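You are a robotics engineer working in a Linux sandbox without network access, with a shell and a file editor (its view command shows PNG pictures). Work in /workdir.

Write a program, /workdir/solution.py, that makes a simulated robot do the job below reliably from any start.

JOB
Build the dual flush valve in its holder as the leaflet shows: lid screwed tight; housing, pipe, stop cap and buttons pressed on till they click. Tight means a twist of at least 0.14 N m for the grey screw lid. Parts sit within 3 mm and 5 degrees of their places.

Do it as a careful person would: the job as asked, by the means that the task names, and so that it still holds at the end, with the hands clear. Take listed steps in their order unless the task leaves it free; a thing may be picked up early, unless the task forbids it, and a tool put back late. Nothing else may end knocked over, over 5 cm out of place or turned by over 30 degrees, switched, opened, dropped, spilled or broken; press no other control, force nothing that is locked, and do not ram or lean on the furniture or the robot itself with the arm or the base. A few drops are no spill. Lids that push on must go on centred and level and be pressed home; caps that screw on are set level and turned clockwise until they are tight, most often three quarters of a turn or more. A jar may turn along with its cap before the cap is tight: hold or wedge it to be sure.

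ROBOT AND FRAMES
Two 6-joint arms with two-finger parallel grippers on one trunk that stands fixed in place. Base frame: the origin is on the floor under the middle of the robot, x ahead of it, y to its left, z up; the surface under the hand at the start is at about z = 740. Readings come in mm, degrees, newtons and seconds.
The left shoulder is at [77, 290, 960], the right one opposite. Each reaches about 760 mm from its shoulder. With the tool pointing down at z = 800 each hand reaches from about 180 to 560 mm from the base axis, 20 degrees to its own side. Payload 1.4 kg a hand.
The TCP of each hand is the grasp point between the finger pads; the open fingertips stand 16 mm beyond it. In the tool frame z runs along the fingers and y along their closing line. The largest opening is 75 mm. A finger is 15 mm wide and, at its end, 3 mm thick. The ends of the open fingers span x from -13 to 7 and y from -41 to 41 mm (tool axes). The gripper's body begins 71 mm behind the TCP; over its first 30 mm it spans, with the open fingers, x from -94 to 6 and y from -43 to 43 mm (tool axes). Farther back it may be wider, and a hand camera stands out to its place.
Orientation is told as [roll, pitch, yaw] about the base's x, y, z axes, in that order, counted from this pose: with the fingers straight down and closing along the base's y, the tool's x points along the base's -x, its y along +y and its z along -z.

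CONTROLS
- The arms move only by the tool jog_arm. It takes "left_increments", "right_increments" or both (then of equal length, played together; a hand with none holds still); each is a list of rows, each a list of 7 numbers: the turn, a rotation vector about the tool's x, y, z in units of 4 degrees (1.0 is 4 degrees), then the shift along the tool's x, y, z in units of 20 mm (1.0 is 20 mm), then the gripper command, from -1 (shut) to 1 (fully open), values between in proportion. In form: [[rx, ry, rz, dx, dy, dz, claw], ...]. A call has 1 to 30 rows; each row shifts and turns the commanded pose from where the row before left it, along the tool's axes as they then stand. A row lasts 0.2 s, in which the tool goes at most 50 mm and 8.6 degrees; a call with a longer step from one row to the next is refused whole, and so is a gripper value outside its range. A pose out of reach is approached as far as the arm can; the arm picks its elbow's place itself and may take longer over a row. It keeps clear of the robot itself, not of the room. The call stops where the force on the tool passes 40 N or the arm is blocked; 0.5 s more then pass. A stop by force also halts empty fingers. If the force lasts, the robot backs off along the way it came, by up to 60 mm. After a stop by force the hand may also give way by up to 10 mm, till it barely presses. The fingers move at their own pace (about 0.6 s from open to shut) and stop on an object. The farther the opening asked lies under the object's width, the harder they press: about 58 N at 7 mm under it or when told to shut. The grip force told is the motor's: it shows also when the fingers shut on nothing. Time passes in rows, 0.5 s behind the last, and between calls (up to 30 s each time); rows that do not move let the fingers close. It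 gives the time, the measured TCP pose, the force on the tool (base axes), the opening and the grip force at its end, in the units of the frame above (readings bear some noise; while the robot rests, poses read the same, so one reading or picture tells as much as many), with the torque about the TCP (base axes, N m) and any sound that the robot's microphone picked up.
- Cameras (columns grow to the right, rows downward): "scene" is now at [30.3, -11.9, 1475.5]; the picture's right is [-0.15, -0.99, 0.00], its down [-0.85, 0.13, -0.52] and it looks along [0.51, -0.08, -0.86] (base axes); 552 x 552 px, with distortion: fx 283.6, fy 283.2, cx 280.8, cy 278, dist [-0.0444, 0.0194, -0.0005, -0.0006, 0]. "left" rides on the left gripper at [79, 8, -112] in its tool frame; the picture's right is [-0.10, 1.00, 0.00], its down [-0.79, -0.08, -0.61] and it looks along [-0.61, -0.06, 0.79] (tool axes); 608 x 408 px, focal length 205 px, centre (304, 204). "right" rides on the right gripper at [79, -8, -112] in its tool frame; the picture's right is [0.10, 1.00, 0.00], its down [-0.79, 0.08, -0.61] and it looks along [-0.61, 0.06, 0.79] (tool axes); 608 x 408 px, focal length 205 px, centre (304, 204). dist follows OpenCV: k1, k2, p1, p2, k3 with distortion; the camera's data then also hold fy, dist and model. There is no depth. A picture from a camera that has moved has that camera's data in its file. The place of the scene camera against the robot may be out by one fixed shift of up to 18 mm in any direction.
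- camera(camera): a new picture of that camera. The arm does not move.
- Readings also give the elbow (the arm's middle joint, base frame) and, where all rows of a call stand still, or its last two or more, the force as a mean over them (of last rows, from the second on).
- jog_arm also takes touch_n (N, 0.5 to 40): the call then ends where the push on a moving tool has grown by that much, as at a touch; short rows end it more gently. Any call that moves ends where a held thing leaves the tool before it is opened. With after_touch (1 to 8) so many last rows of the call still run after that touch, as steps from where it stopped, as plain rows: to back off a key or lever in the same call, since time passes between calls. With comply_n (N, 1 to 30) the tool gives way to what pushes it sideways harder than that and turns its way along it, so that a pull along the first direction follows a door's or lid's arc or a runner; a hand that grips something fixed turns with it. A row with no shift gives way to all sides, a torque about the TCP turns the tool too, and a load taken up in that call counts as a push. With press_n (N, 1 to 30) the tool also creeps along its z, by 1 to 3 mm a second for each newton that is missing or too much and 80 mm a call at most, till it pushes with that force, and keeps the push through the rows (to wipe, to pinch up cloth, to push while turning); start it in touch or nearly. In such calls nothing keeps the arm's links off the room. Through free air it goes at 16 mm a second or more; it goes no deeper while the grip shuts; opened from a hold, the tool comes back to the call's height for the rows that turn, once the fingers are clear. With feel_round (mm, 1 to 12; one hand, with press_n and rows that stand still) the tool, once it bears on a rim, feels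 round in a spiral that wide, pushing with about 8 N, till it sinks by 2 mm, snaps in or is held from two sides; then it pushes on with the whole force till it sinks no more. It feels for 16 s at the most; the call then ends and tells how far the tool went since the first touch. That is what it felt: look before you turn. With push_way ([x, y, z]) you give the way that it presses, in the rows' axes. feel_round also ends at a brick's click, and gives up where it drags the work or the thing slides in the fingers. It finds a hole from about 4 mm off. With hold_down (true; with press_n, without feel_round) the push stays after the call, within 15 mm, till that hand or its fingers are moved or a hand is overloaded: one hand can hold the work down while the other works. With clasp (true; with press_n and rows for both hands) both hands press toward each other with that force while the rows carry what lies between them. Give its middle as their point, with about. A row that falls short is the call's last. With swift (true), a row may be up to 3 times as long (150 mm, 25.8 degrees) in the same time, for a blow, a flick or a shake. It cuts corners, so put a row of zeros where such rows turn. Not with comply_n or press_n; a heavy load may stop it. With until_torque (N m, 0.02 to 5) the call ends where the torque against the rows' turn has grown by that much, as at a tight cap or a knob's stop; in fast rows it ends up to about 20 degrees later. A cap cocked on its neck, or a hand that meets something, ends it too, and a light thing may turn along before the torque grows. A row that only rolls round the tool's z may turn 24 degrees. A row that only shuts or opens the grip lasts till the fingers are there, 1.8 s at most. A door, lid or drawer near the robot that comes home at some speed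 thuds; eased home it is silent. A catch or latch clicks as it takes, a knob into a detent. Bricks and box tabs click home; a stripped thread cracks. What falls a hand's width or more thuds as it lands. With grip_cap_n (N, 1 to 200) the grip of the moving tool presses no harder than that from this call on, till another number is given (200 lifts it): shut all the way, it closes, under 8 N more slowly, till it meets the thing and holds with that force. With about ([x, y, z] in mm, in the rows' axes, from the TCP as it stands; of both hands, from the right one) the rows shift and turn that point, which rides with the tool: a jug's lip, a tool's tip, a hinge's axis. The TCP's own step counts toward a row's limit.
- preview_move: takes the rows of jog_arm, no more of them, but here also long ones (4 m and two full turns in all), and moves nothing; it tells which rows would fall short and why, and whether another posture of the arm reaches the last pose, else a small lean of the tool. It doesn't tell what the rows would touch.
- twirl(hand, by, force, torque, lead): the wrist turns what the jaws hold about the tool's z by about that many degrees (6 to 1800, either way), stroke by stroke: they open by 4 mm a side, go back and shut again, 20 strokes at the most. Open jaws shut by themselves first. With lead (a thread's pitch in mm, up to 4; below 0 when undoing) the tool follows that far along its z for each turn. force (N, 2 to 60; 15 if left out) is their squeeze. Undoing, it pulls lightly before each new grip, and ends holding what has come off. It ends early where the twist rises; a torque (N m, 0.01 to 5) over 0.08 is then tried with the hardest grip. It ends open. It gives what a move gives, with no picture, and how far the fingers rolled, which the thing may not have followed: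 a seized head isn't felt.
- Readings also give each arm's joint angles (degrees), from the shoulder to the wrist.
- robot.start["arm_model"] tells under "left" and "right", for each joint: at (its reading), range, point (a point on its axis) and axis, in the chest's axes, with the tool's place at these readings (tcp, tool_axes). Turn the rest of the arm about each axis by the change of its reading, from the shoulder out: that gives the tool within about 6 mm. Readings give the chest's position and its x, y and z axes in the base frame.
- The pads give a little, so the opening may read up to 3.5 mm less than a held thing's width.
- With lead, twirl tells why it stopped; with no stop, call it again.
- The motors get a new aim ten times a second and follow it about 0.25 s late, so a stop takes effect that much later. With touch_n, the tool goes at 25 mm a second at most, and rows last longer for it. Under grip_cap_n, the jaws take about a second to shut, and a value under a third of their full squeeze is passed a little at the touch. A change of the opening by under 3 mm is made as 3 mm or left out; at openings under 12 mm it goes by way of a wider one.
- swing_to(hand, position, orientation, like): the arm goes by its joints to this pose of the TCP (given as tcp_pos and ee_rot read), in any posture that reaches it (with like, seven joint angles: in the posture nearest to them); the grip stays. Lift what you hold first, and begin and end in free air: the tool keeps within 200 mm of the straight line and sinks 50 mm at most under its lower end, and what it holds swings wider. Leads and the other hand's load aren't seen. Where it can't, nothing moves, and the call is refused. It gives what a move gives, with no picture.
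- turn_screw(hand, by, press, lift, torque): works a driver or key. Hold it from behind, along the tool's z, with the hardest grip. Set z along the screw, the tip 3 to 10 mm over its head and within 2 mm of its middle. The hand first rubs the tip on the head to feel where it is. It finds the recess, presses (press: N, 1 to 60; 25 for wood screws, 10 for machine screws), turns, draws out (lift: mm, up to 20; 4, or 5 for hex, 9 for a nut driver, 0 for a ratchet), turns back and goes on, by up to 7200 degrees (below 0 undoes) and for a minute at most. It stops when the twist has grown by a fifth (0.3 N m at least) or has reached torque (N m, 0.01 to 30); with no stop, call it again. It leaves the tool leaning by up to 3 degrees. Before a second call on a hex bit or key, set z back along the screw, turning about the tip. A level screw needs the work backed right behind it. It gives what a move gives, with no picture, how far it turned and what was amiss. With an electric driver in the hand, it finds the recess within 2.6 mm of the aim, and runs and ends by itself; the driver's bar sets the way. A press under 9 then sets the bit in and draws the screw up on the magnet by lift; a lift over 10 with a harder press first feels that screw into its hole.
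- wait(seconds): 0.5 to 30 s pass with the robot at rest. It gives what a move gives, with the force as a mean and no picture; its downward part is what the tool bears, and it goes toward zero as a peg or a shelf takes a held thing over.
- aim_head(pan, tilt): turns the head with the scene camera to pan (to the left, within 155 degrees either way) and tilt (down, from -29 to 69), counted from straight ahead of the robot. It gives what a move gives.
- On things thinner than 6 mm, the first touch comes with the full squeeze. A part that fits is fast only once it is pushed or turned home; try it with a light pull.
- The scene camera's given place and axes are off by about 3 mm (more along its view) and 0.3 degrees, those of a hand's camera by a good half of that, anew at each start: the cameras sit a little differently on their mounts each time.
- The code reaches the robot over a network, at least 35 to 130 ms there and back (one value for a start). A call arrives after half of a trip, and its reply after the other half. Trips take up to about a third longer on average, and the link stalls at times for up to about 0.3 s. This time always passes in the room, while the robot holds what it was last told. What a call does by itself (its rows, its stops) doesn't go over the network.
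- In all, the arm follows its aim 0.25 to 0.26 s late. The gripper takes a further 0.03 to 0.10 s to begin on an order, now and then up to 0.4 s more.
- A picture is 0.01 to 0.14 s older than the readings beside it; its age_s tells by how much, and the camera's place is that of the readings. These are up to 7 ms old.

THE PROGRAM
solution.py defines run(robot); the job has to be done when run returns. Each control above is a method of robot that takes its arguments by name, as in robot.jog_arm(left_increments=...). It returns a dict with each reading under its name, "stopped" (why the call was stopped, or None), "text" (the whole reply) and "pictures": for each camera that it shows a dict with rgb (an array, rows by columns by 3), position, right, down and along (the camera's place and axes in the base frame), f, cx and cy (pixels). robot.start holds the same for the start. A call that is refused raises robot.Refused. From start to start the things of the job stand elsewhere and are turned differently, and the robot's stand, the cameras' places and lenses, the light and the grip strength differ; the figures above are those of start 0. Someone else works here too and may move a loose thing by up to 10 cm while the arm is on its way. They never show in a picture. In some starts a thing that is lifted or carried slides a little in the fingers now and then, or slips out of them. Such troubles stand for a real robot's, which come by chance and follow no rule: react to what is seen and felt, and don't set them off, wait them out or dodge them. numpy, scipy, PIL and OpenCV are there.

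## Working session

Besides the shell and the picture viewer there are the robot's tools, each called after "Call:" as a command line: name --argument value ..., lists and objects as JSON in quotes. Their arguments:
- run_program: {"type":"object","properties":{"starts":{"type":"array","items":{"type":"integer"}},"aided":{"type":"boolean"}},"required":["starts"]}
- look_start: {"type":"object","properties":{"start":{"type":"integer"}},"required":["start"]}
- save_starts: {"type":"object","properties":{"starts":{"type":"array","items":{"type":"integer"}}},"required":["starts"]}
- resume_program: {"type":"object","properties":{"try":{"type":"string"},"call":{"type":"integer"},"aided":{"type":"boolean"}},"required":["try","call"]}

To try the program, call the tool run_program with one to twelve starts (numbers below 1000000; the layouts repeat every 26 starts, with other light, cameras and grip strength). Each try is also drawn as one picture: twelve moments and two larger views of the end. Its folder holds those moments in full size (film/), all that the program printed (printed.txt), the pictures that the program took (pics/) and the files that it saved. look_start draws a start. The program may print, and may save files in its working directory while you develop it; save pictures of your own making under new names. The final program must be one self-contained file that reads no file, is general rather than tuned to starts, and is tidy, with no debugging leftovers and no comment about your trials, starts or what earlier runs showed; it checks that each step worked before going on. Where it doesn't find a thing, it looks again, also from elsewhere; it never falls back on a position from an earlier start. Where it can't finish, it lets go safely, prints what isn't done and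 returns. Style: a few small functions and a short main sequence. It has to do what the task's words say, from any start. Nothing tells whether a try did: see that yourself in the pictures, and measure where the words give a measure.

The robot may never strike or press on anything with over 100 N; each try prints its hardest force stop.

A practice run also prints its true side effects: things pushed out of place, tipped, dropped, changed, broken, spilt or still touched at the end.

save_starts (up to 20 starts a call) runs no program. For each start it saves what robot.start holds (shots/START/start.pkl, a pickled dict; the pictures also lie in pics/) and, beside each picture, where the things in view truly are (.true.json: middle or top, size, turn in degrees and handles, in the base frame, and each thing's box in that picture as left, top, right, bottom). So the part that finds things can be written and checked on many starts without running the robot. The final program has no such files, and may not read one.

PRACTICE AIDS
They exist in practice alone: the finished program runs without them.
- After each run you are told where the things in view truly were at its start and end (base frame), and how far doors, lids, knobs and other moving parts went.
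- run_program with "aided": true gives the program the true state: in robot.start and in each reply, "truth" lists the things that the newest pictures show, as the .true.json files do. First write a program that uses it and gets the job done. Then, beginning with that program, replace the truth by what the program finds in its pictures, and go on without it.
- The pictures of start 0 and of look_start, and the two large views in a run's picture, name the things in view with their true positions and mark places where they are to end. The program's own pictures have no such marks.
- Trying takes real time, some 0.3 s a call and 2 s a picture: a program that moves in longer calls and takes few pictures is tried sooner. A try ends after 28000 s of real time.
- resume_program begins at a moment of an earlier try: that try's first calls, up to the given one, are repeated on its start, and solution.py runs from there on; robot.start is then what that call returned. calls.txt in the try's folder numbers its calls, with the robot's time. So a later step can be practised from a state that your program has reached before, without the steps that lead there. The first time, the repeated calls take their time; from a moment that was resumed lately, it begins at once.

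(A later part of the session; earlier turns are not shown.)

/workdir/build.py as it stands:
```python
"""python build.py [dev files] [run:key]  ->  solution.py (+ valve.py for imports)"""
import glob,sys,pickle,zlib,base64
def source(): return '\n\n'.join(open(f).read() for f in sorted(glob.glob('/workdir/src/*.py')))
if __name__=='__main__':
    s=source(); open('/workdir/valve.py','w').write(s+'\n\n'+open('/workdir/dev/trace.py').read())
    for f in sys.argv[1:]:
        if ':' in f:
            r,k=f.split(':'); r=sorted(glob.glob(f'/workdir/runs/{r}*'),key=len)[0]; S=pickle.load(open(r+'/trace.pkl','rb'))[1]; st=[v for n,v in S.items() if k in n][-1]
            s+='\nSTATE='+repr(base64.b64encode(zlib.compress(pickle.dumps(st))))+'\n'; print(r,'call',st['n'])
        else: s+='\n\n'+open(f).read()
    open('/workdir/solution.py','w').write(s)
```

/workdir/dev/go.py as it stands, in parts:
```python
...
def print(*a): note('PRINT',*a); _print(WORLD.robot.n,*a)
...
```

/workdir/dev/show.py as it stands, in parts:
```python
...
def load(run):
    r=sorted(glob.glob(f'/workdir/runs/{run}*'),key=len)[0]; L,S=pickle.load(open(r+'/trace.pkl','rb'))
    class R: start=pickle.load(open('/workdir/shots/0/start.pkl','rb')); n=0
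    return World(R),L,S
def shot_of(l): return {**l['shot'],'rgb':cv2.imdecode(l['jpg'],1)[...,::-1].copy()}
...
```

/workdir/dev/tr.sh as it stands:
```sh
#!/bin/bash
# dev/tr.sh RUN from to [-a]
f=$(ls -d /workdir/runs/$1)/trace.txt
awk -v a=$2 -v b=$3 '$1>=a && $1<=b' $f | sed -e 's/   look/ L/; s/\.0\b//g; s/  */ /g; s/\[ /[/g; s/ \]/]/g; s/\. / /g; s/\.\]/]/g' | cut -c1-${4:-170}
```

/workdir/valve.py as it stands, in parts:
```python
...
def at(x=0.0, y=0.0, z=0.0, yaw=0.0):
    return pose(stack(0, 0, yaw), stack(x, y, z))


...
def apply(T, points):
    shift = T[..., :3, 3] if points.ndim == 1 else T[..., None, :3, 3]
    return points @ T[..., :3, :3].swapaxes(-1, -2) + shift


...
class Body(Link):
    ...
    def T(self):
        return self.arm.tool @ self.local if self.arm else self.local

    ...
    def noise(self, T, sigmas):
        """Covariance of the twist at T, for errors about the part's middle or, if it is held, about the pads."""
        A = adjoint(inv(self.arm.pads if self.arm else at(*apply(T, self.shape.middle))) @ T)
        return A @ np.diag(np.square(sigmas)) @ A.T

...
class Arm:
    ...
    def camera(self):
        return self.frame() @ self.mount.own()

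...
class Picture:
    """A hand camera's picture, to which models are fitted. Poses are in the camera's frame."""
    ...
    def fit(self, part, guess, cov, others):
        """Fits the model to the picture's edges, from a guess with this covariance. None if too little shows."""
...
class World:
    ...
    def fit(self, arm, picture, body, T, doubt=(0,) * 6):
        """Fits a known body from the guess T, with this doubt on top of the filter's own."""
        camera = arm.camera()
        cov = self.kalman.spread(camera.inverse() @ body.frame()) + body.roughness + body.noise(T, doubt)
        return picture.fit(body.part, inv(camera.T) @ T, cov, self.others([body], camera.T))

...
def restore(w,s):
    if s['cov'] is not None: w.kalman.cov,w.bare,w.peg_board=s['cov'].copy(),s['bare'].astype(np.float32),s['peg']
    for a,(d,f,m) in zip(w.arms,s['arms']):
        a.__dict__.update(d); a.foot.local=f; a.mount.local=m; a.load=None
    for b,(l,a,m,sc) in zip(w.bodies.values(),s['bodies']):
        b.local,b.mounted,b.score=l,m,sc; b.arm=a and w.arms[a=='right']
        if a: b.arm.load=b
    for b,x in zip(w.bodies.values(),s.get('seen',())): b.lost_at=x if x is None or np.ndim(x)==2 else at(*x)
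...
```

Call:
run_program --starts '[100,101,102,103,104,105,106,107,108,109,110,111]' --aided true

```text
start 100: the program ran to its end; ended at 1774 s after 850 calls; force stops 0; side effects: none; picture: runs/039_start100/film.png
truly, at the start (base frame, mm): valve seat middle [580.0, 63.0, 798.0], turned -132.0 degrees; red seal washer middle [523.0, -228.0, 758.0], turned -78.0 degrees; grey lift tube middle [342.0, -187.0, 788.0], turned 83.0 degrees; blue float middle [615.0, -61.0, 755.0], turned 35.0 degrees; steel ring weight middle [494.0, -473.0, 744.0], turned -82.0 degrees; green float middle [651.0, -253.0, 754.0], turned -157.0 degrees; white valve housing middle [578.0, 199.0, 768.0], turned -155.0 degrees; black overflow pipe middle [546.0, -339.0, 808.0], turned -78.0 degrees; yellow stop cap middle [381.0, -285.0, 747.0], turned 23.0 degrees; grey screw lid middle [358.0, 30.0, 751.0], turned 8.0 degrees; large flush button middle [379.0, 208.0, 748.0], turned 45.0 degrees; small flush button middle [477.0, 310.0, 748.0], turned -164.0 degrees; peg board middle [535.0, -285.0, 757.0], turned -78.0 degrees
truly, at the end (base frame, mm): valve seat middle [497.0, -103.0, 806.0], turned -90.0 degrees; grey lift tube middle [497.0, -100.0, 830.0], turned 33.0 degrees; green float middle [497.0, -51.0, 820.0], turned -67.0 degrees; white valve housing middle [497.0, -100.0, 828.0], turned 89.0 degrees; black overflow pipe middle [497.0, -147.0, 831.0], turned -3.0 degrees; yellow stop cap middle [497.0, -52.0, 862.0], turned 98.0 degrees; grey screw lid middle [497.0, -100.0, 886.0], turned -90.0 degrees; large flush button middle [497.0, -89.0, 898.0], turned -89.0 degrees; small flush button middle [497.0, -115.0, 898.0],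 turned -90.0 degrees
850 The valve is built.
2633 s 187 pics 176 cpu

start 101: the program ran to its end; ended at 1255 s after 625 calls; force stops 0; side effects: none; picture: runs/039_start101/film.png
truly, at the start (base frame, mm): valve seat middle [358.0, 588.0, 798.0], turned -159.0 degrees; red seal washer middle [478.0, 11.0, 758.0], turned -100.0 degrees; grey lift tube middle [328.0, 189.0, 788.0], turned -128.0 degrees; blue float middle [623.0, -73.0, 755.0], turned 88.0 degrees; steel ring weight middle [368.0, -110.0, 744.0], turned -75.0 degrees; green float middle [448.0, -201.0, 754.0], turned -96.0 degrees; white valve housing middle [446.0, 479.0, 768.0], turned -11.0 degrees; black overflow pipe middle [458.0, -101.0, 808.0], turned -100.0 degrees; yellow stop cap middle [295.0, 55.0, 747.0], turned 126.0 degrees; grey screw lid middle [665.0, 379.0, 751.0], turned -9.0 degrees; large flush button middle [715.0, 452.0, 748.0], turned 178.0 degrees; small flush button middle [538.0, 379.0, 748.0], turned 174.0 degrees; peg board middle [467.0, -47.0, 757.0], turned -100.0 degrees
truly, at the end (base frame, mm): valve seat middle [447.0, 147.0, 806.0], turned -91.0 degrees; grey lift tube middle [448.0, 150.0, 830.0], turned -68.0 degrees; green float middle [448.0, 198.0, 820.0], turned -128.0 degrees; white valve housing middle [447.0, 150.0, 828.0], turned -180.0 degrees; black overflow pipe middle [446.0, 103.0, 831.0], turned -27.0 degrees; yellow stop cap middle [448.0, 198.0, 862.0], turned -70.0 degrees; grey screw lid middle [447.0, 150.0, 886.0], turned -89.0 degrees; large flush button middle [447.0, 161.0, 898.0], turned -89.0 degrees; small flush button middle [447.0, 135.0, 898.0], turned -91.0 degrees
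105 Trying again: stopped in row 2 (left hand): the held thing left the tool; the commanded pose is now the measured one.
117 Trying again: the seal washer has settled by itself.
625 The valve is built.
1713 s 156 pics 197 cpu

start 102: the program ran to its end; ended at 1252 s after 642 calls; force stops 0; side effects: none; picture: runs/039_start102/film.png
truly, at the start (base frame, mm): valve seat middle [473.0, 131.0, 798.0], turned 62.0 degrees; red seal washer middle [590.0, -302.0, 758.0], turned -101.0 degrees; grey lift tube middle [632.0, -153.0, 788.0], turned -43.0 degrees; blue float middle [348.0, -171.0, 755.0], turned 7.0 degrees; steel ring weight middle [489.0, -315.0, 744.0], turned -53.0 degrees; green float middle [354.0, -416.0, 754.0], turned -92.0 degrees; white valve housing middle [581.0, 310.0, 768.0], turned -167.0 degrees; black overflow pipe middle [568.0, -413.0, 808.0], turned -101.0 degrees; yellow stop cap middle [417.0, -114.0, 747.0], turned 128.0 degrees; grey screw lid middle [364.0, 256.0, 751.0], turned -62.0 degrees; large flush button middle [631.0, -27.0, 748.0], turned 73.0 degrees; small flush button middle [388.0, 22.0, 748.0], turned -162.0 degrees; peg board middle [579.0, -359.0, 757.0], turned -101.0 degrees
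truly, at the end (base frame, mm): valve seat middle [497.0, -103.0, 806.0], turned -91.0 degrees; grey lift tube middle [497.0, -101.0, 830.0], turned -29.0 degrees; blue float middle [497.0, -100.0, 825.0], turned -27.0 degrees; green float middle [497.0, -53.0, 820.0], turned 91.0 degrees; white valve housing middle [497.0, -100.0, 828.0], turned 89.0 degrees; black overflow pipe middle [496.0, -147.0, 831.0], turned -11.0 degrees; yellow stop cap middle [498.0, -52.0, 862.0], turned 96.0 degrees; grey screw lid middle [497.0, -100.0, 886.0], turned -90.0 degrees; large flush button middle [497.0, -90.0, 899.0], turned -90.0 degrees; small flush button middle [497.0, -116.0, 898.0], turned -91.0 degrees
642 The valve is built.
1652 s 157 pics 163 cpu

start 103: the program ran to its end; ended at 1272 s after 618 calls; force stops 0; side effects: none; picture: runs/039_start103/film.png
truly, at the start (base frame, mm): valve seat middle [323.0, 173.0, 798.0], turned 87.0 degrees; red seal washer middle [470.0, -173.0, 758.0], turned -118.0 degrees; grey lift tube middle [570.0, -142.0, 788.0], turned -118.0 degrees; blue float middle [339.0, -393.0, 755.0], turned -152.0 degrees; steel ring weight middle [236.0, -194.0, 744.0], turned 118.0 degrees; green float middle [323.0, -199.0, 754.0], turned 173.0 degrees; white valve housing middle [497.0, 232.0, 768.0], turned 128.0 degrees; black overflow pipe middle [418.0, -273.0, 808.0], turned -118.0 degrees; yellow stop cap middle [274.0, -49.0, 747.0], turned -15.0 degrees; grey screw lid middle [480.0, 359.0, 751.0], turned -65.0 degrees; large flush button middle [259.0, 23.0, 748.0], turned -142.0 degrees; small flush button middle [334.0, 399.0, 748.0], turned -150.0 degrees; peg board middle [443.0, -224.0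, 757.0], turned -118.0 degrees
truly, at the end (base frame, mm): valve seat middle [397.0, -3.0, 806.0], turned -91.0 degrees; red seal washer middle [397.0, -1.0, 780.0], turned 64.0 degrees; green float middle [399.0, 47.0, 820.0], turned 173.0 degrees; white valve housing middle [397.0, 0.0, 828.0], turned 89.0 degrees; black overflow pipe middle [396.0, -47.0, 831.0], turned -42.0 degrees; yellow stop cap middle [398.0, 48.0, 862.0], turned 135.0 degrees; grey screw lid middle [397.0, 0.0, 886.0], turned -90.0 degrees; large flush button middle [397.0, 10.0, 898.0], turned -92.0 degrees; small flush button middle [397.0, -16.0, 898.0], turned -93.0 degrees
618 The valve is built.
1679 s 146 pics 158 cpu

start 104: the program ran to its end; ended at 1219 s after 592 calls; force stops 0; side effects: none; picture: runs/039_start104/film.png
truly, at the start (base frame, mm): valve seat middle [490.0, 115.0, 798.0], turned -4.0 degrees; red seal washer middle [459.0, -197.0, 758.0], turned -84.0 degrees; grey lift tube middle [555.0, -251.0, 788.0], turned 42.0 degrees; blue float middle [376.0, -215.0, 755.0], turned 30.0 degrees; steel ring weight middle [309.0, -414.0, 744.0], turned -40.0 degrees; green float middle [310.0, -197.0, 754.0], turned 138.0 degrees; white valve housing middle [398.0, 234.0, 768.0], turned 95.0 degrees; black overflow pipe middle [470.0, -309.0, 808.0], turned -84.0 degrees; yellow stop cap middle [320.0, -279.0, 747.0], turned -55.0 degrees; grey screw lid middle [333.0, -87.0, 751.0], turned 86.0 degrees; large flush button middle [359.0, 47.0, 748.0], turned -158.0 degrees; small flush button middle [581.0, 237.0, 748.0], turned -117.0 degrees; peg board middle [465.0, -254.0, 757.0], turned -84.0 degrees
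truly, at the end (base frame, mm): valve seat middle [447.0, -53.0, 806.0], turned -91.0 degrees; red seal washer middle [447.0, -50.0, 780.0], turned 8.0 degrees; grey lift tube middle [447.0, -50.0, 830.0], turned 98.0 degrees; green float middle [447.0, -2.0, 820.0], turned -135.0 degrees; white valve housing middle [447.0, -50.0, 828.0], turned 179.0 degrees; black overflow pipe middle [446.0, -97.0, 831.0], turned -11.0 degrees; yellow stop cap middle [448.0, -2.0, 862.0], turned 47.0 degrees; grey screw lid middle [447.0, -50.0, 886.0], turned -91.0 degrees; large flush button middle [447.0, -40.0, 898.0], turned -90.0 degrees; small flush button middle [447.0, -65.0, 898.0], turned -89.0 degrees; peg board middle [464.0, -254.0, 757.0], turned -85.0 degrees
592 The valve is built.
1665 s 141 pics 142 cpu

start 105: the program ran to its end; ended at 1537 s after 748 calls; force stops 0; side effects: none; picture: runs/039_start105/film.png
truly, at the start (base frame, mm): valve seat middle [452.0, 195.0, 798.0], turned -3.0 degrees; red seal washer middle [470.0, -266.0, 758.0], turned -69.0 degrees; grey lift tube middle [251.0, -317.0, 788.0], turned -35.0 degrees; blue float middle [608.0, -276.0, 755.0], turned -168.0 degrees; steel ring weight middle [360.0, 97.0, 744.0], turned -9.0 degrees; green float middle [554.0, -79.0, 754.0], turned 122.0 degrees; white valve housing middle [578.0, 27.0, 768.0], turned -18.0 degrees; black overflow pipe middle [510.0, -372.0, 808.0], turned -69.0 degrees; yellow stop cap middle [404.0, -179.0, 747.0], turned 63.0 degrees; grey screw lid middle [515.0, 375.0, 751.0], turned -56.0 degrees; large flush button middle [618.0, 263.0, 748.0], turned 71.0 degrees; small flush button middle [368.0, -64.0, 748.0], turned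 121.0 degrees; peg board middle [491.0, -320.0, 757.0], turned -69.0 degrees
truly, at the end (base frame, mm): valve seat middle [447.0, -53.0, 806.0], turned -91.0 degrees; grey lift tube middle [448.0, -50.0, 830.0], turned -111.0 degrees; green float middle [449.0, -2.0, 820.0], turned 106.0 degrees; white valve housing middle [447.0, -50.0, 828.0], turned 180.0 degrees; black overflow pipe middle [446.0, -97.0, 831.0], turned 4.0 degrees; yellow stop cap middle [448.0, -2.0, 862.0], turned 153.0 degrees; grey screw lid middle [447.0, -50.0, 886.0], turned -90.0 degrees; large flush button middle [447.0, -40.0, 898.0], turned -89.0 degrees; small flush button middle [447.0, -65.0, 898.0], turned -90.0 degrees; peg board middle [491.0, -320.0, 757.0], turned -69.0 degrees
22 Trying again: the valve seat is not where it was.
94 Trying again: stopped in row 2 (right hand): the held thing left the tool; the commanded pose is now the measured one.
105 Trying again: the seal washer has settled by itself.
700 Trying again: the large button is badly held.
748 The valve is built.
1949 s 164 pics 201 cpu

start 106: the program ran to its end; ended at 1244 s after 620 calls; force stops 0; side effects: none; picture: runs/039_start106/film.png
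truly, at the start (base frame, mm): valve seat middle [594.0, -146.0, 798.0], turned -3.0 degrees; red seal washer middle [433.0, -300.0, 758.0], turned -64.0 degrees; grey lift tube middle [306.0, -445.0, 788.0], turned -36.0 degrees; blue float middle [304.0, -300.0, 755.0], turned -27.0 degrees; steel ring weight middle [576.0, -313.0, 744.0], turned 58.0 degrees; green float middle [610.0, -371.0, 754.0], turned -179.0 degrees; white valve housing middle [475.0, 63.0, 768.0], turned -87.0 degrees; black overflow pipe middle [482.0, -402.0, 808.0], turned -64.0 degrees; yellow stop cap middle [334.0, -120.0, 747.0], turned 125.0 degrees; grey screw lid middle [605.0, -45.0, 751.0], turned -50.0 degrees; large flush button middle [329.0, -213.0, 748.0], turned 24.0 degrees; small flush button middle [304.0, -74.0, 748.0], turned -96.0 degrees; peg board middle [458.0, -353.0, 757.0], turned -64.0 degrees
truly, at the end (base frame, mm): valve seat middle [447.0, -153.0, 806.0], turned -91.0 degrees; red seal washer middle [447.0, -151.0, 780.0], turned 145.0 degrees; steel ring weight middle [447.0, -150.0, 845.0], turned 80.0 degrees; green float middle [448.0, -103.0, 820.0], turned 178.0 degrees; white valve housing middle [447.0, -150.0, 828.0], turned -91.0 degrees; black overflow pipe middle [446.0, -197.0, 831.0], turned 9.0 degrees; yellow stop cap middle [448.0, -102.0, 862.0], turned 137.0 degrees; grey screw lid middle [447.0, -150.0, 886.0], turned -90.0 degrees; large flush button middle [447.0, -140.0, 898.0], turned -90.0 degrees; small flush button middle [447.0, -166.0, 898.0], turned -90.0 degrees; peg board middle [458.0, -353.0, 757.0], turned -64.0 degrees
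85 Trying again: stopped in row 2 (right hand): the held thing left the tool; the commanded pose is now the measured one.
96 Trying again: the seal washer has settled by itself.
620 The valve is built.
1641 s 148 pics 150 cpu

start 107: the program ran to its end; ended at 1232 s after 603 calls; force stops 0; side effects: none; picture: runs/039_start107/film.png
truly, at the start (base frame, mm): valve seat middle [437.0, 166.0, 798.0], turned 148.0 degrees; red seal washer middle [576.0, -192.0, 758.0], turned -113.0 degrees; grey lift tube middle [412.0, -194.0, 788.0], turned 174.0 degrees; blue float middle [259.0, -167.0, 755.0], turned -62.0 degrees; steel ring weight middle [272.0, -243.0, 744.0], turned 45.0 degrees; green float middle [413.0, -132.0, 754.0], turned 13.0 degrees; white valve housing middle [448.0, 420.0, 768.0], turned 24.0 degrees; black overflow pipe middle [533.0, -297.0, 808.0], turned -113.0 degrees; yellow stop cap middle [336.0, -141.0, 747.0], turned 116.0 degrees; grey screw lid middle [578.0, 158.0, 751.0], turned -165.0 degrees; large flush button middle [609.0, 300.0, 748.0], turned 132.0 degrees; small flush button middle [285.0, 76.0, 748.0], turned -140.0 degrees; peg board middle [554.0, -246.0, 757.0], turned -113.0 degrees
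truly, at the end (base frame, mm): valve seat middle [447.0, -3.0, 806.0], turned -91.0 degrees; grey lift tube middle [447.0, 0.0, 830.0], turned 159.0 degrees; green float middle [448.0, 47.0, 820.0], turned -108.0 degrees; white valve housing middle [447.0, 0.0, 828.0], turned 88.0 degrees; black overflow pipe middle [446.0, -47.0, 831.0], turned -38.0 degrees; yellow stop cap middle [448.0, 48.0, 862.0], turned -20.0 degrees; grey screw lid middle [447.0, 0.0, 886.0], turned -92.0 degrees; large flush button middle [448.0, 10.0, 898.0], turned -92.0 degrees; small flush button middle [447.0, -15.0, 898.0], turned -91.0 degrees
603 The valve is built.
1732 s 149 pics 178 cpu

start 108: the program ran to its end; ended at 1212 s after 616 calls; force stops 0; side effects: none; picture: runs/039_start108/film.png
truly, at the start (base frame, mm): valve seat middle [348.0, 242.0, 798.0], turned 42.0 degrees; red seal washer middle [496.0, -124.0, 758.0], turned -76.0 degrees; grey lift tube middle [545.0, -29.0, 788.0], turned 41.0 degrees; blue float middle [508.0, 72.0, 755.0], turned -166.0 degrees; steel ring weight middle [395.0, -137.0, 744.0], turned 7.0 degrees; green float middle [334.0, -284.0, 754.0], turned 112.0 degrees; white valve housing middle [649.0, 246.0, 768.0], turned -141.0 degrees; black overflow pipe middle [523.0, -234.0, 808.0], turned -76.0 degrees; yellow stop cap middle [422.0, -243.0, 747.0], turned -19.0 degrees; grey screw lid middle [290.0, -148.0, 751.0], turned 168.0 degrees; large flush button middle [245.0, 129.0, 748.0], turned 13.0 degrees; small flush button middle [326.0, -23.0, 748.0], turned -68.0 degrees; peg board middle [510.0, -181.0, 757.0], turned -76.0 degrees
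truly, at the end (base frame, mm): valve seat middle [397.0, -3.0, 806.0], turned -91.0 degrees; grey lift tube middle [398.0, 0.0, 830.0], turned 84.0 degrees; green float middle [398.0, 48.0, 820.0], turned -158.0 degrees; white valve housing middle [397.0, 0.0, 828.0], turned 89.0 degrees; black overflow pipe middle [397.0, -47.0, 831.0], turned -3.0 degrees; yellow stop cap middle [398.0, 48.0, 862.0], turned -5.0 degrees; grey screw lid middle [397.0, 0.0, 886.0], turned -88.0 degrees; large flush button middle [397.0, 10.0, 898.0], turned -88.0 degrees; small flush button middle [398.0, -15.0, 898.0], turned -89.0 degrees
616 The valve is built.
1671 s 153 pics 160 cpu

start 109: the program ran to its end; ended at 1160 s after 506 calls; force stops 0; side effects: none; picture: runs/039_start109/film.png
truly, at the start (base frame, mm): valve seat middle [627.0, 8.0, 798.0], turned 43.0 degrees; red seal washer middle [498.0, -369.0, 758.0], turned -92.0 degrees; grey lift tube middle [424.0, -288.0, 788.0], turned 143.0 degrees; blue float middle [553.0, -283.0, 755.0], turned 105.0 degrees; steel ring weight middle [642.0, -316.0, 744.0], turned -114.0 degrees; green float middle [711.0, -458.0, 754.0], turned -179.0 degrees; white valve housing middle [524.0, 211.0, 768.0], turned -13.0 degrees; black overflow pipe middle [493.0, -482.0, 808.0], turned -92.0 degrees; yellow stop cap middle [425.0, -452.0, 747.0], turned -141.0 degrees; grey screw lid middle [483.0, 16.0, 751.0], turned 104.0 degrees; large flush button middle [339.0, -7.0, 748.0], turned -8.0 degrees; small flush button middle [325.0, 61.0, 748.0], turned -145.0 degrees; peg board middle [495.0, -427.0, 757.0], turned -92.0 degrees
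truly, at the end (base frame, mm): valve seat middle [497.0, -153.0, 806.0], turned -91.0 degrees; red seal washer middle [497.0, -150.0, 780.0], turned -132.0 degrees; grey lift tube middle [497.0, -150.0, 830.0], turned 142.0 degrees; blue float middle [497.0, -150.0, 825.0], turned 61.0 degrees; steel ring weight middle [497.0, -150.0, 845.0], turned -127.0 degrees; green float middle [498.0, -102.0, 820.0], turned 156.0 degrees; white valve housing middle [497.0, -150.0, 828.0], turned 179.0 degrees; black overflow pipe middle [553.0, -164.0, 774.0], turned -74.0 degrees; yellow stop cap middle [498.0, -102.0, 862.0], turned 25.0 degrees; grey screw lid middle [483.0, 16.0, 751.0], turned 104.0 degrees; large flush button middle [339.0, -7.0, 748.0], turned -8.0 degrees; small flush button middle [325.0, 61.0, 748.0], turned -145.0 degrees; peg board middle [495.0, -427.0, 757.0], turned -92.0 degrees
117 Trying again: stopped in row 2 (right hand): the held thing left the tool; the commanded pose is now the measured one.
127 Trying again: the seal washer has settled by itself.
397 Trying again: stopped in row 10 (right hand): the held thing left the tool; the commanded pose is now the measured one.
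406 Trying again: the overflow pipe is not where it was.
411 Trying again: no arm can bring the overflow pipe to its place.
418 Trying again: the overflow pipe is not where it was.
430 Trying again: the overflow pipe is not where it was.
440 Trying again: no arm can bring the overflow pipe to its place.
452 Trying again: the overflow pipe is not where it was.
459 Trying again: the overflow pipe is not where it was.
464 Trying again: no arm can bring the overflow pipe to its place.
474 Trying again: no arm can bring the overflow pipe to its place.
481 Trying again: no arm can bring the overflow pipe to its place.
502 Trying again: no arm can bring the overflow pipe to its place.
502 Stopped: the overflow pipe was not found.
506 Not done: overflow pipe, screw lid, small button, large button
1421 s 141 pics 242 cpu

start 110: the program ran to its end; ended at 1296 s after 643 calls; force stops 0; side effects: none; picture: runs/039_start110/film.png
truly, at the start (base frame, mm): valve seat middle [487.0, 302.0, 798.0], turned -169.0 degrees; red seal washer middle [584.0, -208.0, 758.0], turned -111.0 degrees; grey lift tube middle [564.0, 82.0, 788.0], turned 157.0 degrees; blue float middle [333.0, -9.0, 755.0], turned -2.0 degrees; steel ring weight middle [561.0, -60.0, 744.0], turned 155.0 degrees; green float middle [366.0, -242.0, 754.0], turned -176.0 degrees; white valve housing middle [465.0, 201.0, 768.0], turned -179.0 degrees; black overflow pipe middle [543.0, -313.0, 808.0], turned -111.0 degrees; yellow stop cap middle [337.0, -184.0, 747.0], turned -53.0 degrees; grey screw lid middle [353.0, -105.0, 751.0], turned -108.0 degrees; large flush button middle [656.0, 253.0, 748.0], turned -73.0 degrees; small flush button middle [373.0, 106.0, 748.0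], turned -17.0 degrees; peg board middle [563.0, -262.0, 757.0], turned -111.0 degrees
truly, at the end (base frame, mm): valve seat middle [447.0, -54.0, 806.0], turned -91.0 degrees; grey lift tube middle [447.0, -51.0, 830.0], turned 156.0 degrees; green float middle [448.0, -2.0, 820.0], turned 179.0 degrees; white valve housing middle [447.0, -51.0, 828.0], turned 89.0 degrees; black overflow pipe middle [447.0, -98.0, 831.0], turned -38.0 degrees; yellow stop cap middle [448.0, -3.0, 862.0], turned -56.0 degrees; grey screw lid middle [447.0, -51.0, 886.0], turned -91.0 degrees; large flush button middle [447.0, -40.0, 898.0], turned -89.0 degrees; small flush button middle [447.0, -66.0, 898.0], turned -91.0 degrees
643 The valve is built.
1694 s 150 pics 150 cpu

start 111: the program ran to its end; ended at 1203 s after 593 calls; force stops 0; side effects: none; picture: runs/039_start111/film.png
truly, at the start (base frame, mm): valve seat middle [378.0, 219.0, 798.0], turned 115.0 degrees; red seal washer middle [435.0, -105.0, 758.0], turned -100.0 degrees; grey lift tube middle [606.0, -220.0, 788.0], turned 158.0 degrees; blue float middle [450.0, -304.0, 755.0], turned -83.0 degrees; steel ring weight middle [331.0, 93.0, 744.0], turned -78.0 degrees; green float middle [555.0, -109.0, 754.0], turned -121.0 degrees; white valve housing middle [362.0, 342.0, 768.0], turned 148.0 degrees; black overflow pipe middle [417.0, -217.0, 808.0], turned -100.0 degrees; yellow stop cap middle [305.0, -102.0, 747.0], turned -146.0 degrees; grey screw lid middle [303.0, -2.0, 751.0], turned -108.0 degrees; large flush button middle [280.0, 167.0, 748.0], turned -21.0 degrees; small flush button middle [356.0, 464.0, 748.0], turned -140.0 degrees; peg board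 middle [426.0, -163.0, 757.0], turned -100.0 degrees; valve leaflet middle [753.0, 66.0, 873.0], turned -84.0 degrees
truly, at the end (base frame, mm): valve seat middle [447.0, 47.0, 806.0], turned -90.0 degrees; grey lift tube middle [447.0, 51.0, 830.0], turned -169.0 degrees; green float middle [447.0, 98.0, 820.0], turned 179.0 degrees; white valve housing middle [447.0, 50.0, 828.0], turned 90.0 degrees; black overflow pipe middle [447.0, 3.0, 831.0], turned -28.0 degrees; yellow stop cap middle [447.0, 98.0, 862.0], turned 79.0 degrees; grey screw lid middle [447.0, 50.0, 886.0], turned -90.0 degrees; large flush button middle [447.0, 61.0, 898.0], turned -90.0 degrees; small flush button middle [447.0, 35.0, 898.0], turned -88.0 degrees
593 The valve is built.
1668 s 143 pics 142 cpu
```

```bash
cd /workdir; dev/tr.sh 039_start101 80 120 190; echo; dev/tr.sh 039_start106 70 100 190
```

```text
80 p32 L seal washer 0.79 base None gap 58 err [2.5 0.6 0.4] true [478, 11, 758] 0 -100.00
81 p32 shut 0 -> 41.80
83 p33 L seal washer None base None gap 42 err [2.3 1.6 -0.1] true [477, 12, 788] 1 -100.00
85 p34 L seal washer None base 0.80 gap 42 off [-4.4 0.7 64.8] err [3.8 1.2 0.7] true [442, 150, 844] 1 19.00
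87 p34 settle [0.1 -1.3 53.9] x2
88 p35 L seal washer None base 0.79 gap 42 off [0.3 -1.1 54] err [3.5 0.3 0.9] true [447, 149, 833] 1 19.00
89 p35 slide [0.2 -1.8 19.4]
90 p35 settle [1.1 -0.6 11.1] x1
91 p36 L seal washer None base 0.73 gap 44 off [1.2 -0.2 11.1] err [3.3 0.2 0] true [448, 150, 791] 0 19.00
94 p36 settle [-2.4 1.3 4.7] x3
104 p36 said ['stopped in row 2 (left hand): the held thing left the tool; the commanded pose is now the measured one']
105 p36 PRINT Trying again: stopped in row 2 (left hand): the held thing left the tool; the commanded pose is now the measured one.
108 p36 plan seal washer left tilt 0 [0 0 3] False
111 p37 L seal washer 0.80 base 0.81 gap 59 off [-0.7 0.8 4] err [2.6 2.3 3.9] true [447, 149, 780] 0 14.00
114 p38 L seal washer 1.04 base 0.88 gap 59 JUMP 5.48 off [0.2 0 -1.4] err [3.4 1.6 -1.5] true [447, 149, 780] 0 14.00
117 p39 L seal washer 0.96 base 0.81 gap 59 off [0.2 -0.1 -1.1] err [3.4 1.6 -1.1] true [447, 149, 780] 0 14.00
117 p39 PRINT Trying again: the seal washer has settled by itself.
120 p39 == state lift tube
120 p39 plan lift tube left tilt 7 [0 0 51.8] False

70 p25 L seal washer None base 0.85 gap 42 off [-1.9 -1.5 69] err [-16.2 -3.9 0.8] true [445, -152, 848] 0 146.00
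71 p25 settle [1.1 0.6 54.9] x1
72 p26 L seal washer None base 0.86 gap 42 off [0.6 0.1 54.8] err [-15.6 -4.3 0.6] true [447, -150, 834] 0 146.00
73 p26 slide [-0.5 0.8 17.8]
74 p26 settle [0.5 -0.1 10.8] x1
75 p27 L seal washer None base 0.91 gap 43 off [0.6 -0.3 10.8] err [-15.7 -3.7 0.6] true [447, -151, 790] 1 146.00
77 p27 settle [2.4 1.8 4.4] x2
84 p27 said ['stopped in row 2 (right hand): the held thing left the tool; the commanded pose is now the measured one']
85 p27 PRINT Trying again: stopped in row 2 (right hand): the held thing left the tool; the commanded pose is now the measured one.
88 p27 plan seal washer right tilt 38 [0 -0 5.7] False
90 p28 L seal washer 0.90 base 0.91 gap 59 JUMP 5.85 off [-0.2 -0.2 -0.2] err [-15.5 -3.7 -0.6] true [446, -151, 780] 0 147.00
94 p29 L seal washer 0.96 base 0.88 gap 59 off [-0 0 -0.4] err [-15.4 -3.5 -0.8] true [446, -151, 780] 0 147.00
96 p30 L seal washer 0.92 base 0.80 gap 59 off [0 0.1 -0.4] err [-15.3 -3.5 -0.9] true [446, -151, 780] 0 147.00
96 p30 PRINT Trying again: the seal washer has settled by itself.
99 p30 == state lift tube
99 p30 plan lift tube right tilt 7 [0 0 51.8] False
```

```bash
cd /workdir && dev/tr.sh 039_start109 380 506 190; python build.py; grep -n "^39[5-8]" runs/039_start109/calls.txt
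```

```text
380 p104 L stop cap 0.78 base 0.94 gap 25 off [0.8 -0.1 -0.7] err [-6 -1.2 -1.3] true [497, -102, 862] 0 26.00
380 p104 == state overflow pipe
380 p104 plan overflow pipe right tilt 15 [0 0 107.5] False
382 p105 L overflow pipe 0.94 base None gap 37 err [0.3 -0.2 0.1] true [493, -482, 808] 0 -92.00
385 p106 L overflow pipe 0.94 base None gap 37 err [0.1 -0.5 0.1] true [493, -482, 808] 0 -92.00
387 p107 L overflow pipe 0.98 base None gap 37 err [0.1 -0.5 0.1] true [493, -482, 808] 0 -92.00
388 p107 shut 0 -> 20.70
390 p108 L overflow pipe 0.81 base None gap 20 err [1.6 -0.7 17.1] true [493, -482, 824] 1 -92.00
392 p109 L overflow pipe 0.81 base 0.81 gap 20 off [-0.1 1.8 36.6] err [-4.7 1 15.4] true [497, -197, 852] 2 0.00
396 p109 said ['stopped in row 10 (right hand): the held thing left the tool; the commanded pose is now the measured one']
397 p109 TROUBLE in land stopped in row 10 (right hand): the held thing left the tool; the commanded pose is now the measured one
397 p109 PRINT Trying again: stopped in row 10 (right hand): the held thing left the tool; the commanded pose is now the measured one.
404 p110 plan overflow pipe right tilt 112 [0 0 106] [359 -284.7]
406 p111 L overflow pipe 0.14 base None gap 37 off [4.4 -4.1 -20.7] err [-6.2 -4.8 -23.9] true [553, -164, 774] 114 -74.00
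406 p111 PRINT Trying again: the overflow pipe is not where it was.
411 p112 TROUBLE in plan no arm can bring the overflow pipe to its place
411 p112 PRINT Trying again: no arm can bring the overflow pipe to its place.
416 p113 plan overflow pipe right tilt 0 [0 -0 106] False
418 p114 L overflow pipe 0.38 base 0.83 gap 36 err [-70.4 -34 47.5] true [553, -164, 774] 114 -74.00
418 p114 PRINT Trying again: the overflow pipe is not where it was.
423 p115 plan overflow pipe right tilt 112 [0 0 106] [356.6 -284.8]
425 p116 L overflow pipe 0.50 base None gap 37 JUMP 7.30 off [-0.8 5.7 -20.7] err [-8.2 -0.9 -23.8] true [553, -164, 774] 114 -74.00
430 p117 L overflow pipe 0.21 base None gap 37 off [-1 5.5 -20.7] err [-8.4 -1.1 -23.9] true [553, -164, 774] 114 -74.00
430 p117 PRINT Trying again: the overflow pipe is not where it was.
440 p120 TROUBLE in plan no arm can bring the overflow pipe to its place
440 p120 PRINT Trying again: no arm can bring the overflow pipe to its place.
445 p121 plan overflow pipe right tilt 112 [0 0 106] [357.1 -284.8]
447 p122 L overflow pipe 0.59 base None gap 36 off [1.6 -0.7 -21] err [-8 -3.6 -23.9] true [553, -164, 774] 114 -74.00
450 p123 L overflow pipe 0.58 base None gap 36 off [1.3 -1 -21] err [-8.3 -3.9 -24] true [553, -164, 774] 114 -74.00
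452 p124 L overflow pipe 0.43 base None gap 36 off [1.3 -1 -21] err [-8.3 -3.9 -24] true [553, -164, 774] 114 -74.00
452 p124 PRINT Trying again: the overflow pipe is not where it was.
457 p125 plan overflow pipe right tilt 23 [0 0 108] False
459 p126 L overflow pipe 0.32 base 0.80 gap 37 err [-70.9 -35.1 47] true [553, -164, 774] 114 -74.00
459 p126 PRINT Trying again: the overflow pipe is not where it was.
464 p127 TROUBLE in plan no arm can bring the overflow pipe to its place
464 p127 PRINT Trying again: no arm can bring the overflow pipe to its place.
474 p130 TROUBLE in plan no arm can bring the overflow pipe to its place
474 p130 PRINT Trying again: no arm can bring the overflow pipe to its place.
481 p132 TROUBLE in plan no arm can bring the overflow pipe to its place
481 p132 PRINT Trying again: no arm can bring the overflow pipe to its place.
502 p141 TROUBLE in plan no arm can bring the overflow pipe to its place
502 p141 PRINT Trying again: no arm can bring the overflow pipe to its place.
502 p141 PRINT Stopped: the overflow pipe was not found.
506 p141 PRINT Not done: overflow pipe, screw lid, small button, large button
395:395 868.1 s jog_arm
396:396 870.8 s jog_arm
397:397 871.5 s swing_to
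398:398 872.7 s jog_arm
```

```bash
cd /workdir && python dev/show.py 039_start109 107-109 -r && python - <<'E'
import cv2
im=cv2.imread('/workdir/v/a.png'); print(im.shape)
E
```

```text
(816, 1824, 3)
```

View /workdir/v/a.png

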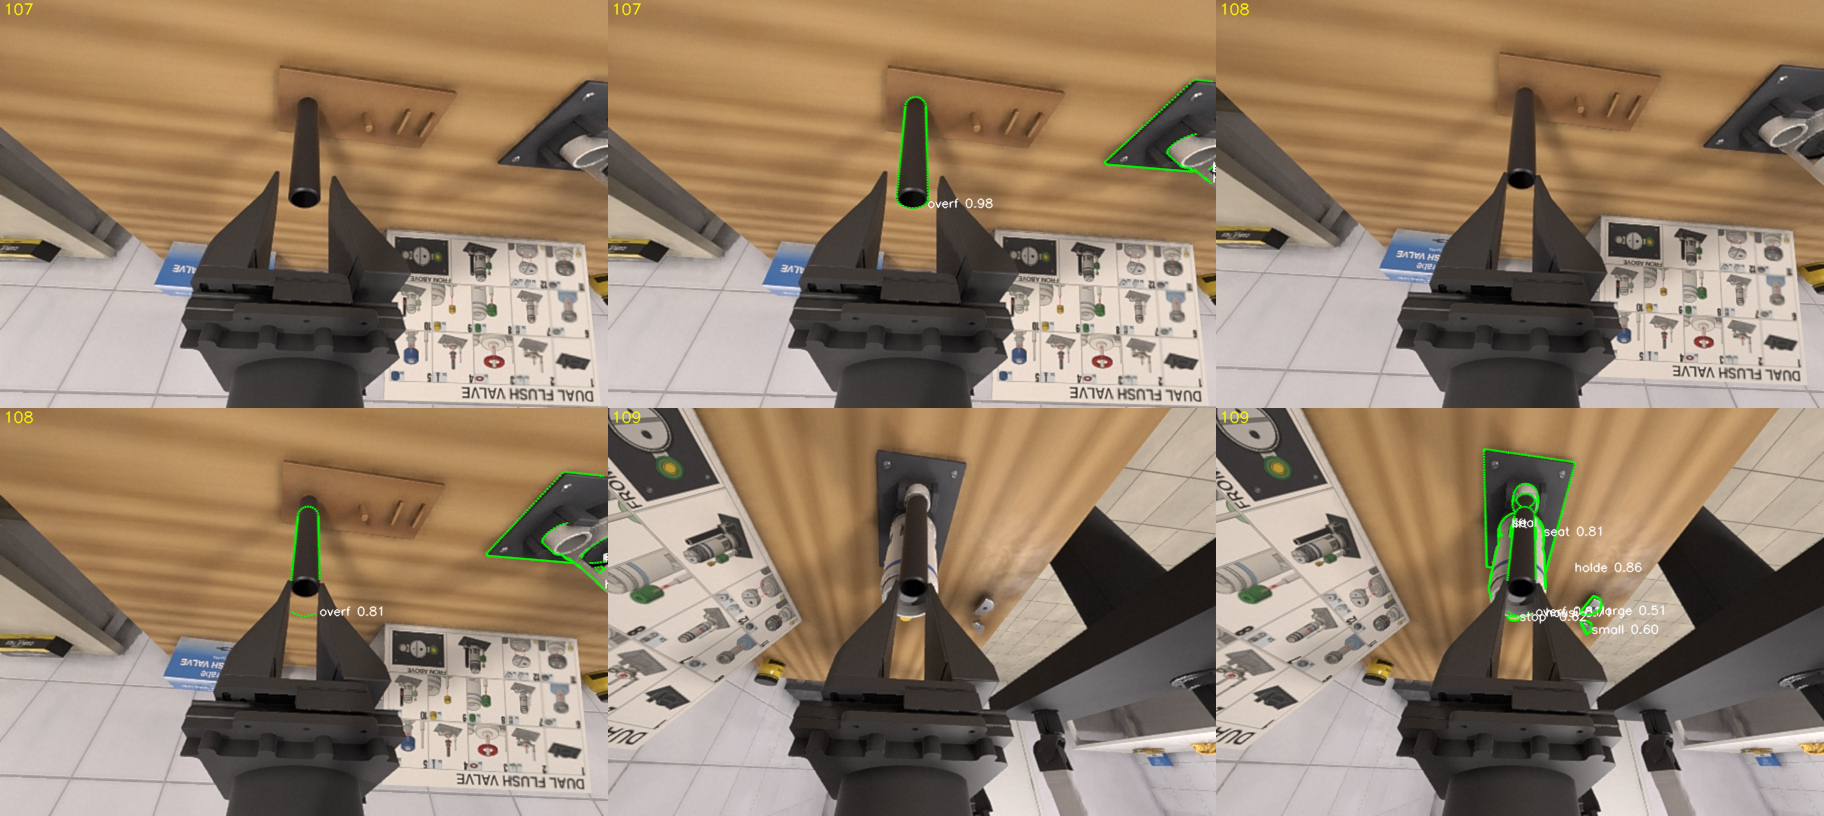

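```bash
cd /workdir && cat > /tmp/sl.py <<'E'
import sys,glob; sys.path.insert(0,'/workdir/dev'); sys.path.insert(0,'/workdir')
from show import *
from multiprocessing import Pool
def job(r):
    out=[]
    try: w,L,S=load(r.split('/')[-1])
    except Exception as e: return out
    for i,l in enumerate(L):
        n=l['body']
        if n not in ('valve seat','lift tube','housing','overflow pipe') or n not in S: continue
        restore(w,S[n]); restore(w,l['state']); b=[b for b in w.bodies.values() if b.part.name==n][0]
        if not b.known or not b.arm: continue
        w.kalman.cov*=0; w.kalman.cov[b.slots,b.slots]=b.noise(b.T,[0.7,1,0.7,.3,.3,1])
        a=b.arm; pic=Picture(shot_of(l),a); f0=w.fit(a,pic,b,b.T)
        res=[]
        for z in (-10,-20,-30):
            f=w.fit(a,pic,b,at(z=z)@b.T,[1,3,1,1,0.2,4])
            res.append((f.score,(apply(a.camera().T@f.T,b.shape.middle)-b.centre)[2]) if f else (0,0))
        out.append((r[-12:],i+1,n,f0.score if f0 else 0,res,(b.centre-l['truth'][n]['centre'])[2]))
    return out
R=sorted(glob.glob('/workdir/runs/039_*')+glob.glob('/workdir/runs/034_*')+glob.glob('/workdir/runs/036_*'))
with Pool(2) as p: O=sum(p.map(job,R),[])
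pickle.dump(O,open('/tmp/sl.pkl','wb'))
for n in sorted({o[2] for o in O}):
    X=[o for o in O if o[2]==n]; g=np.array([max([s for s,z in o[4] if z<-5]+[0])-o[3] for o in X]); print(n,len(X),np.percentile(g,[50,90,97,99,100]).round(2).tolist())
    for o,x in zip(X,g):
        if x>0.0 or abs(o[5])>6: print('   ',o[0],o[1],'%.2f'%o[3],[(round(s,2),round(z)) for s,z in np.array(o[4]).tolist()],'err %.1f'%o[5])
E
time python /tmp/sl.py
```

```text
housing 307 [-0.22, -0.1, -0.07, -0.04, -0.01]
lift tube 190 [-0.21, -0.11, -0.09, -0.07, -0.06]
overflow pipe 168 [-0.1, -0.04, 0.03, 0.12, 0.2]
    /034_start72 111 0.80 [(1.0, -5), (0.93, -21), (0.92, -26)] err 5.2
    /034_start72 112 0.81 [(0.92, -5), (0.83, -23), (0.82, -25)] err 4.3
    /034_start72 114 0.78 [(0.87, -5), (0.88, -5), (0.72, -29)] err 4.3
    /034_start72 115 0.86 [(0.9, -5), (0.88, -5), (0.75, -31)] err 4.1
    /034_start72 116 0.75 [(0.87, -5), (0.78, -20), (0.69, -29)] err 4.1
    039_start109 108 0.81 [(0.93, -18), (0.93, -19), (0.92, -20)] err 17.1
    039_start109 109 0.80 [(0.92, -18), (0.93, -18), (0.83, -20)] err 15.4
    039_start111 101 0.79 [(0.81, -3), (0.81, -18), (0.69, -33)] err 1.4
    039_start111 106 0.79 [(0.88, -3), (0.79, -18), (0.75, -31)] err 1.5
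valve seat 215 [-0.51, -0.29, -0.2, -0.17, -0.15]
real	2m59.422s
user	5m4.377s
sys	0m7.196s
```

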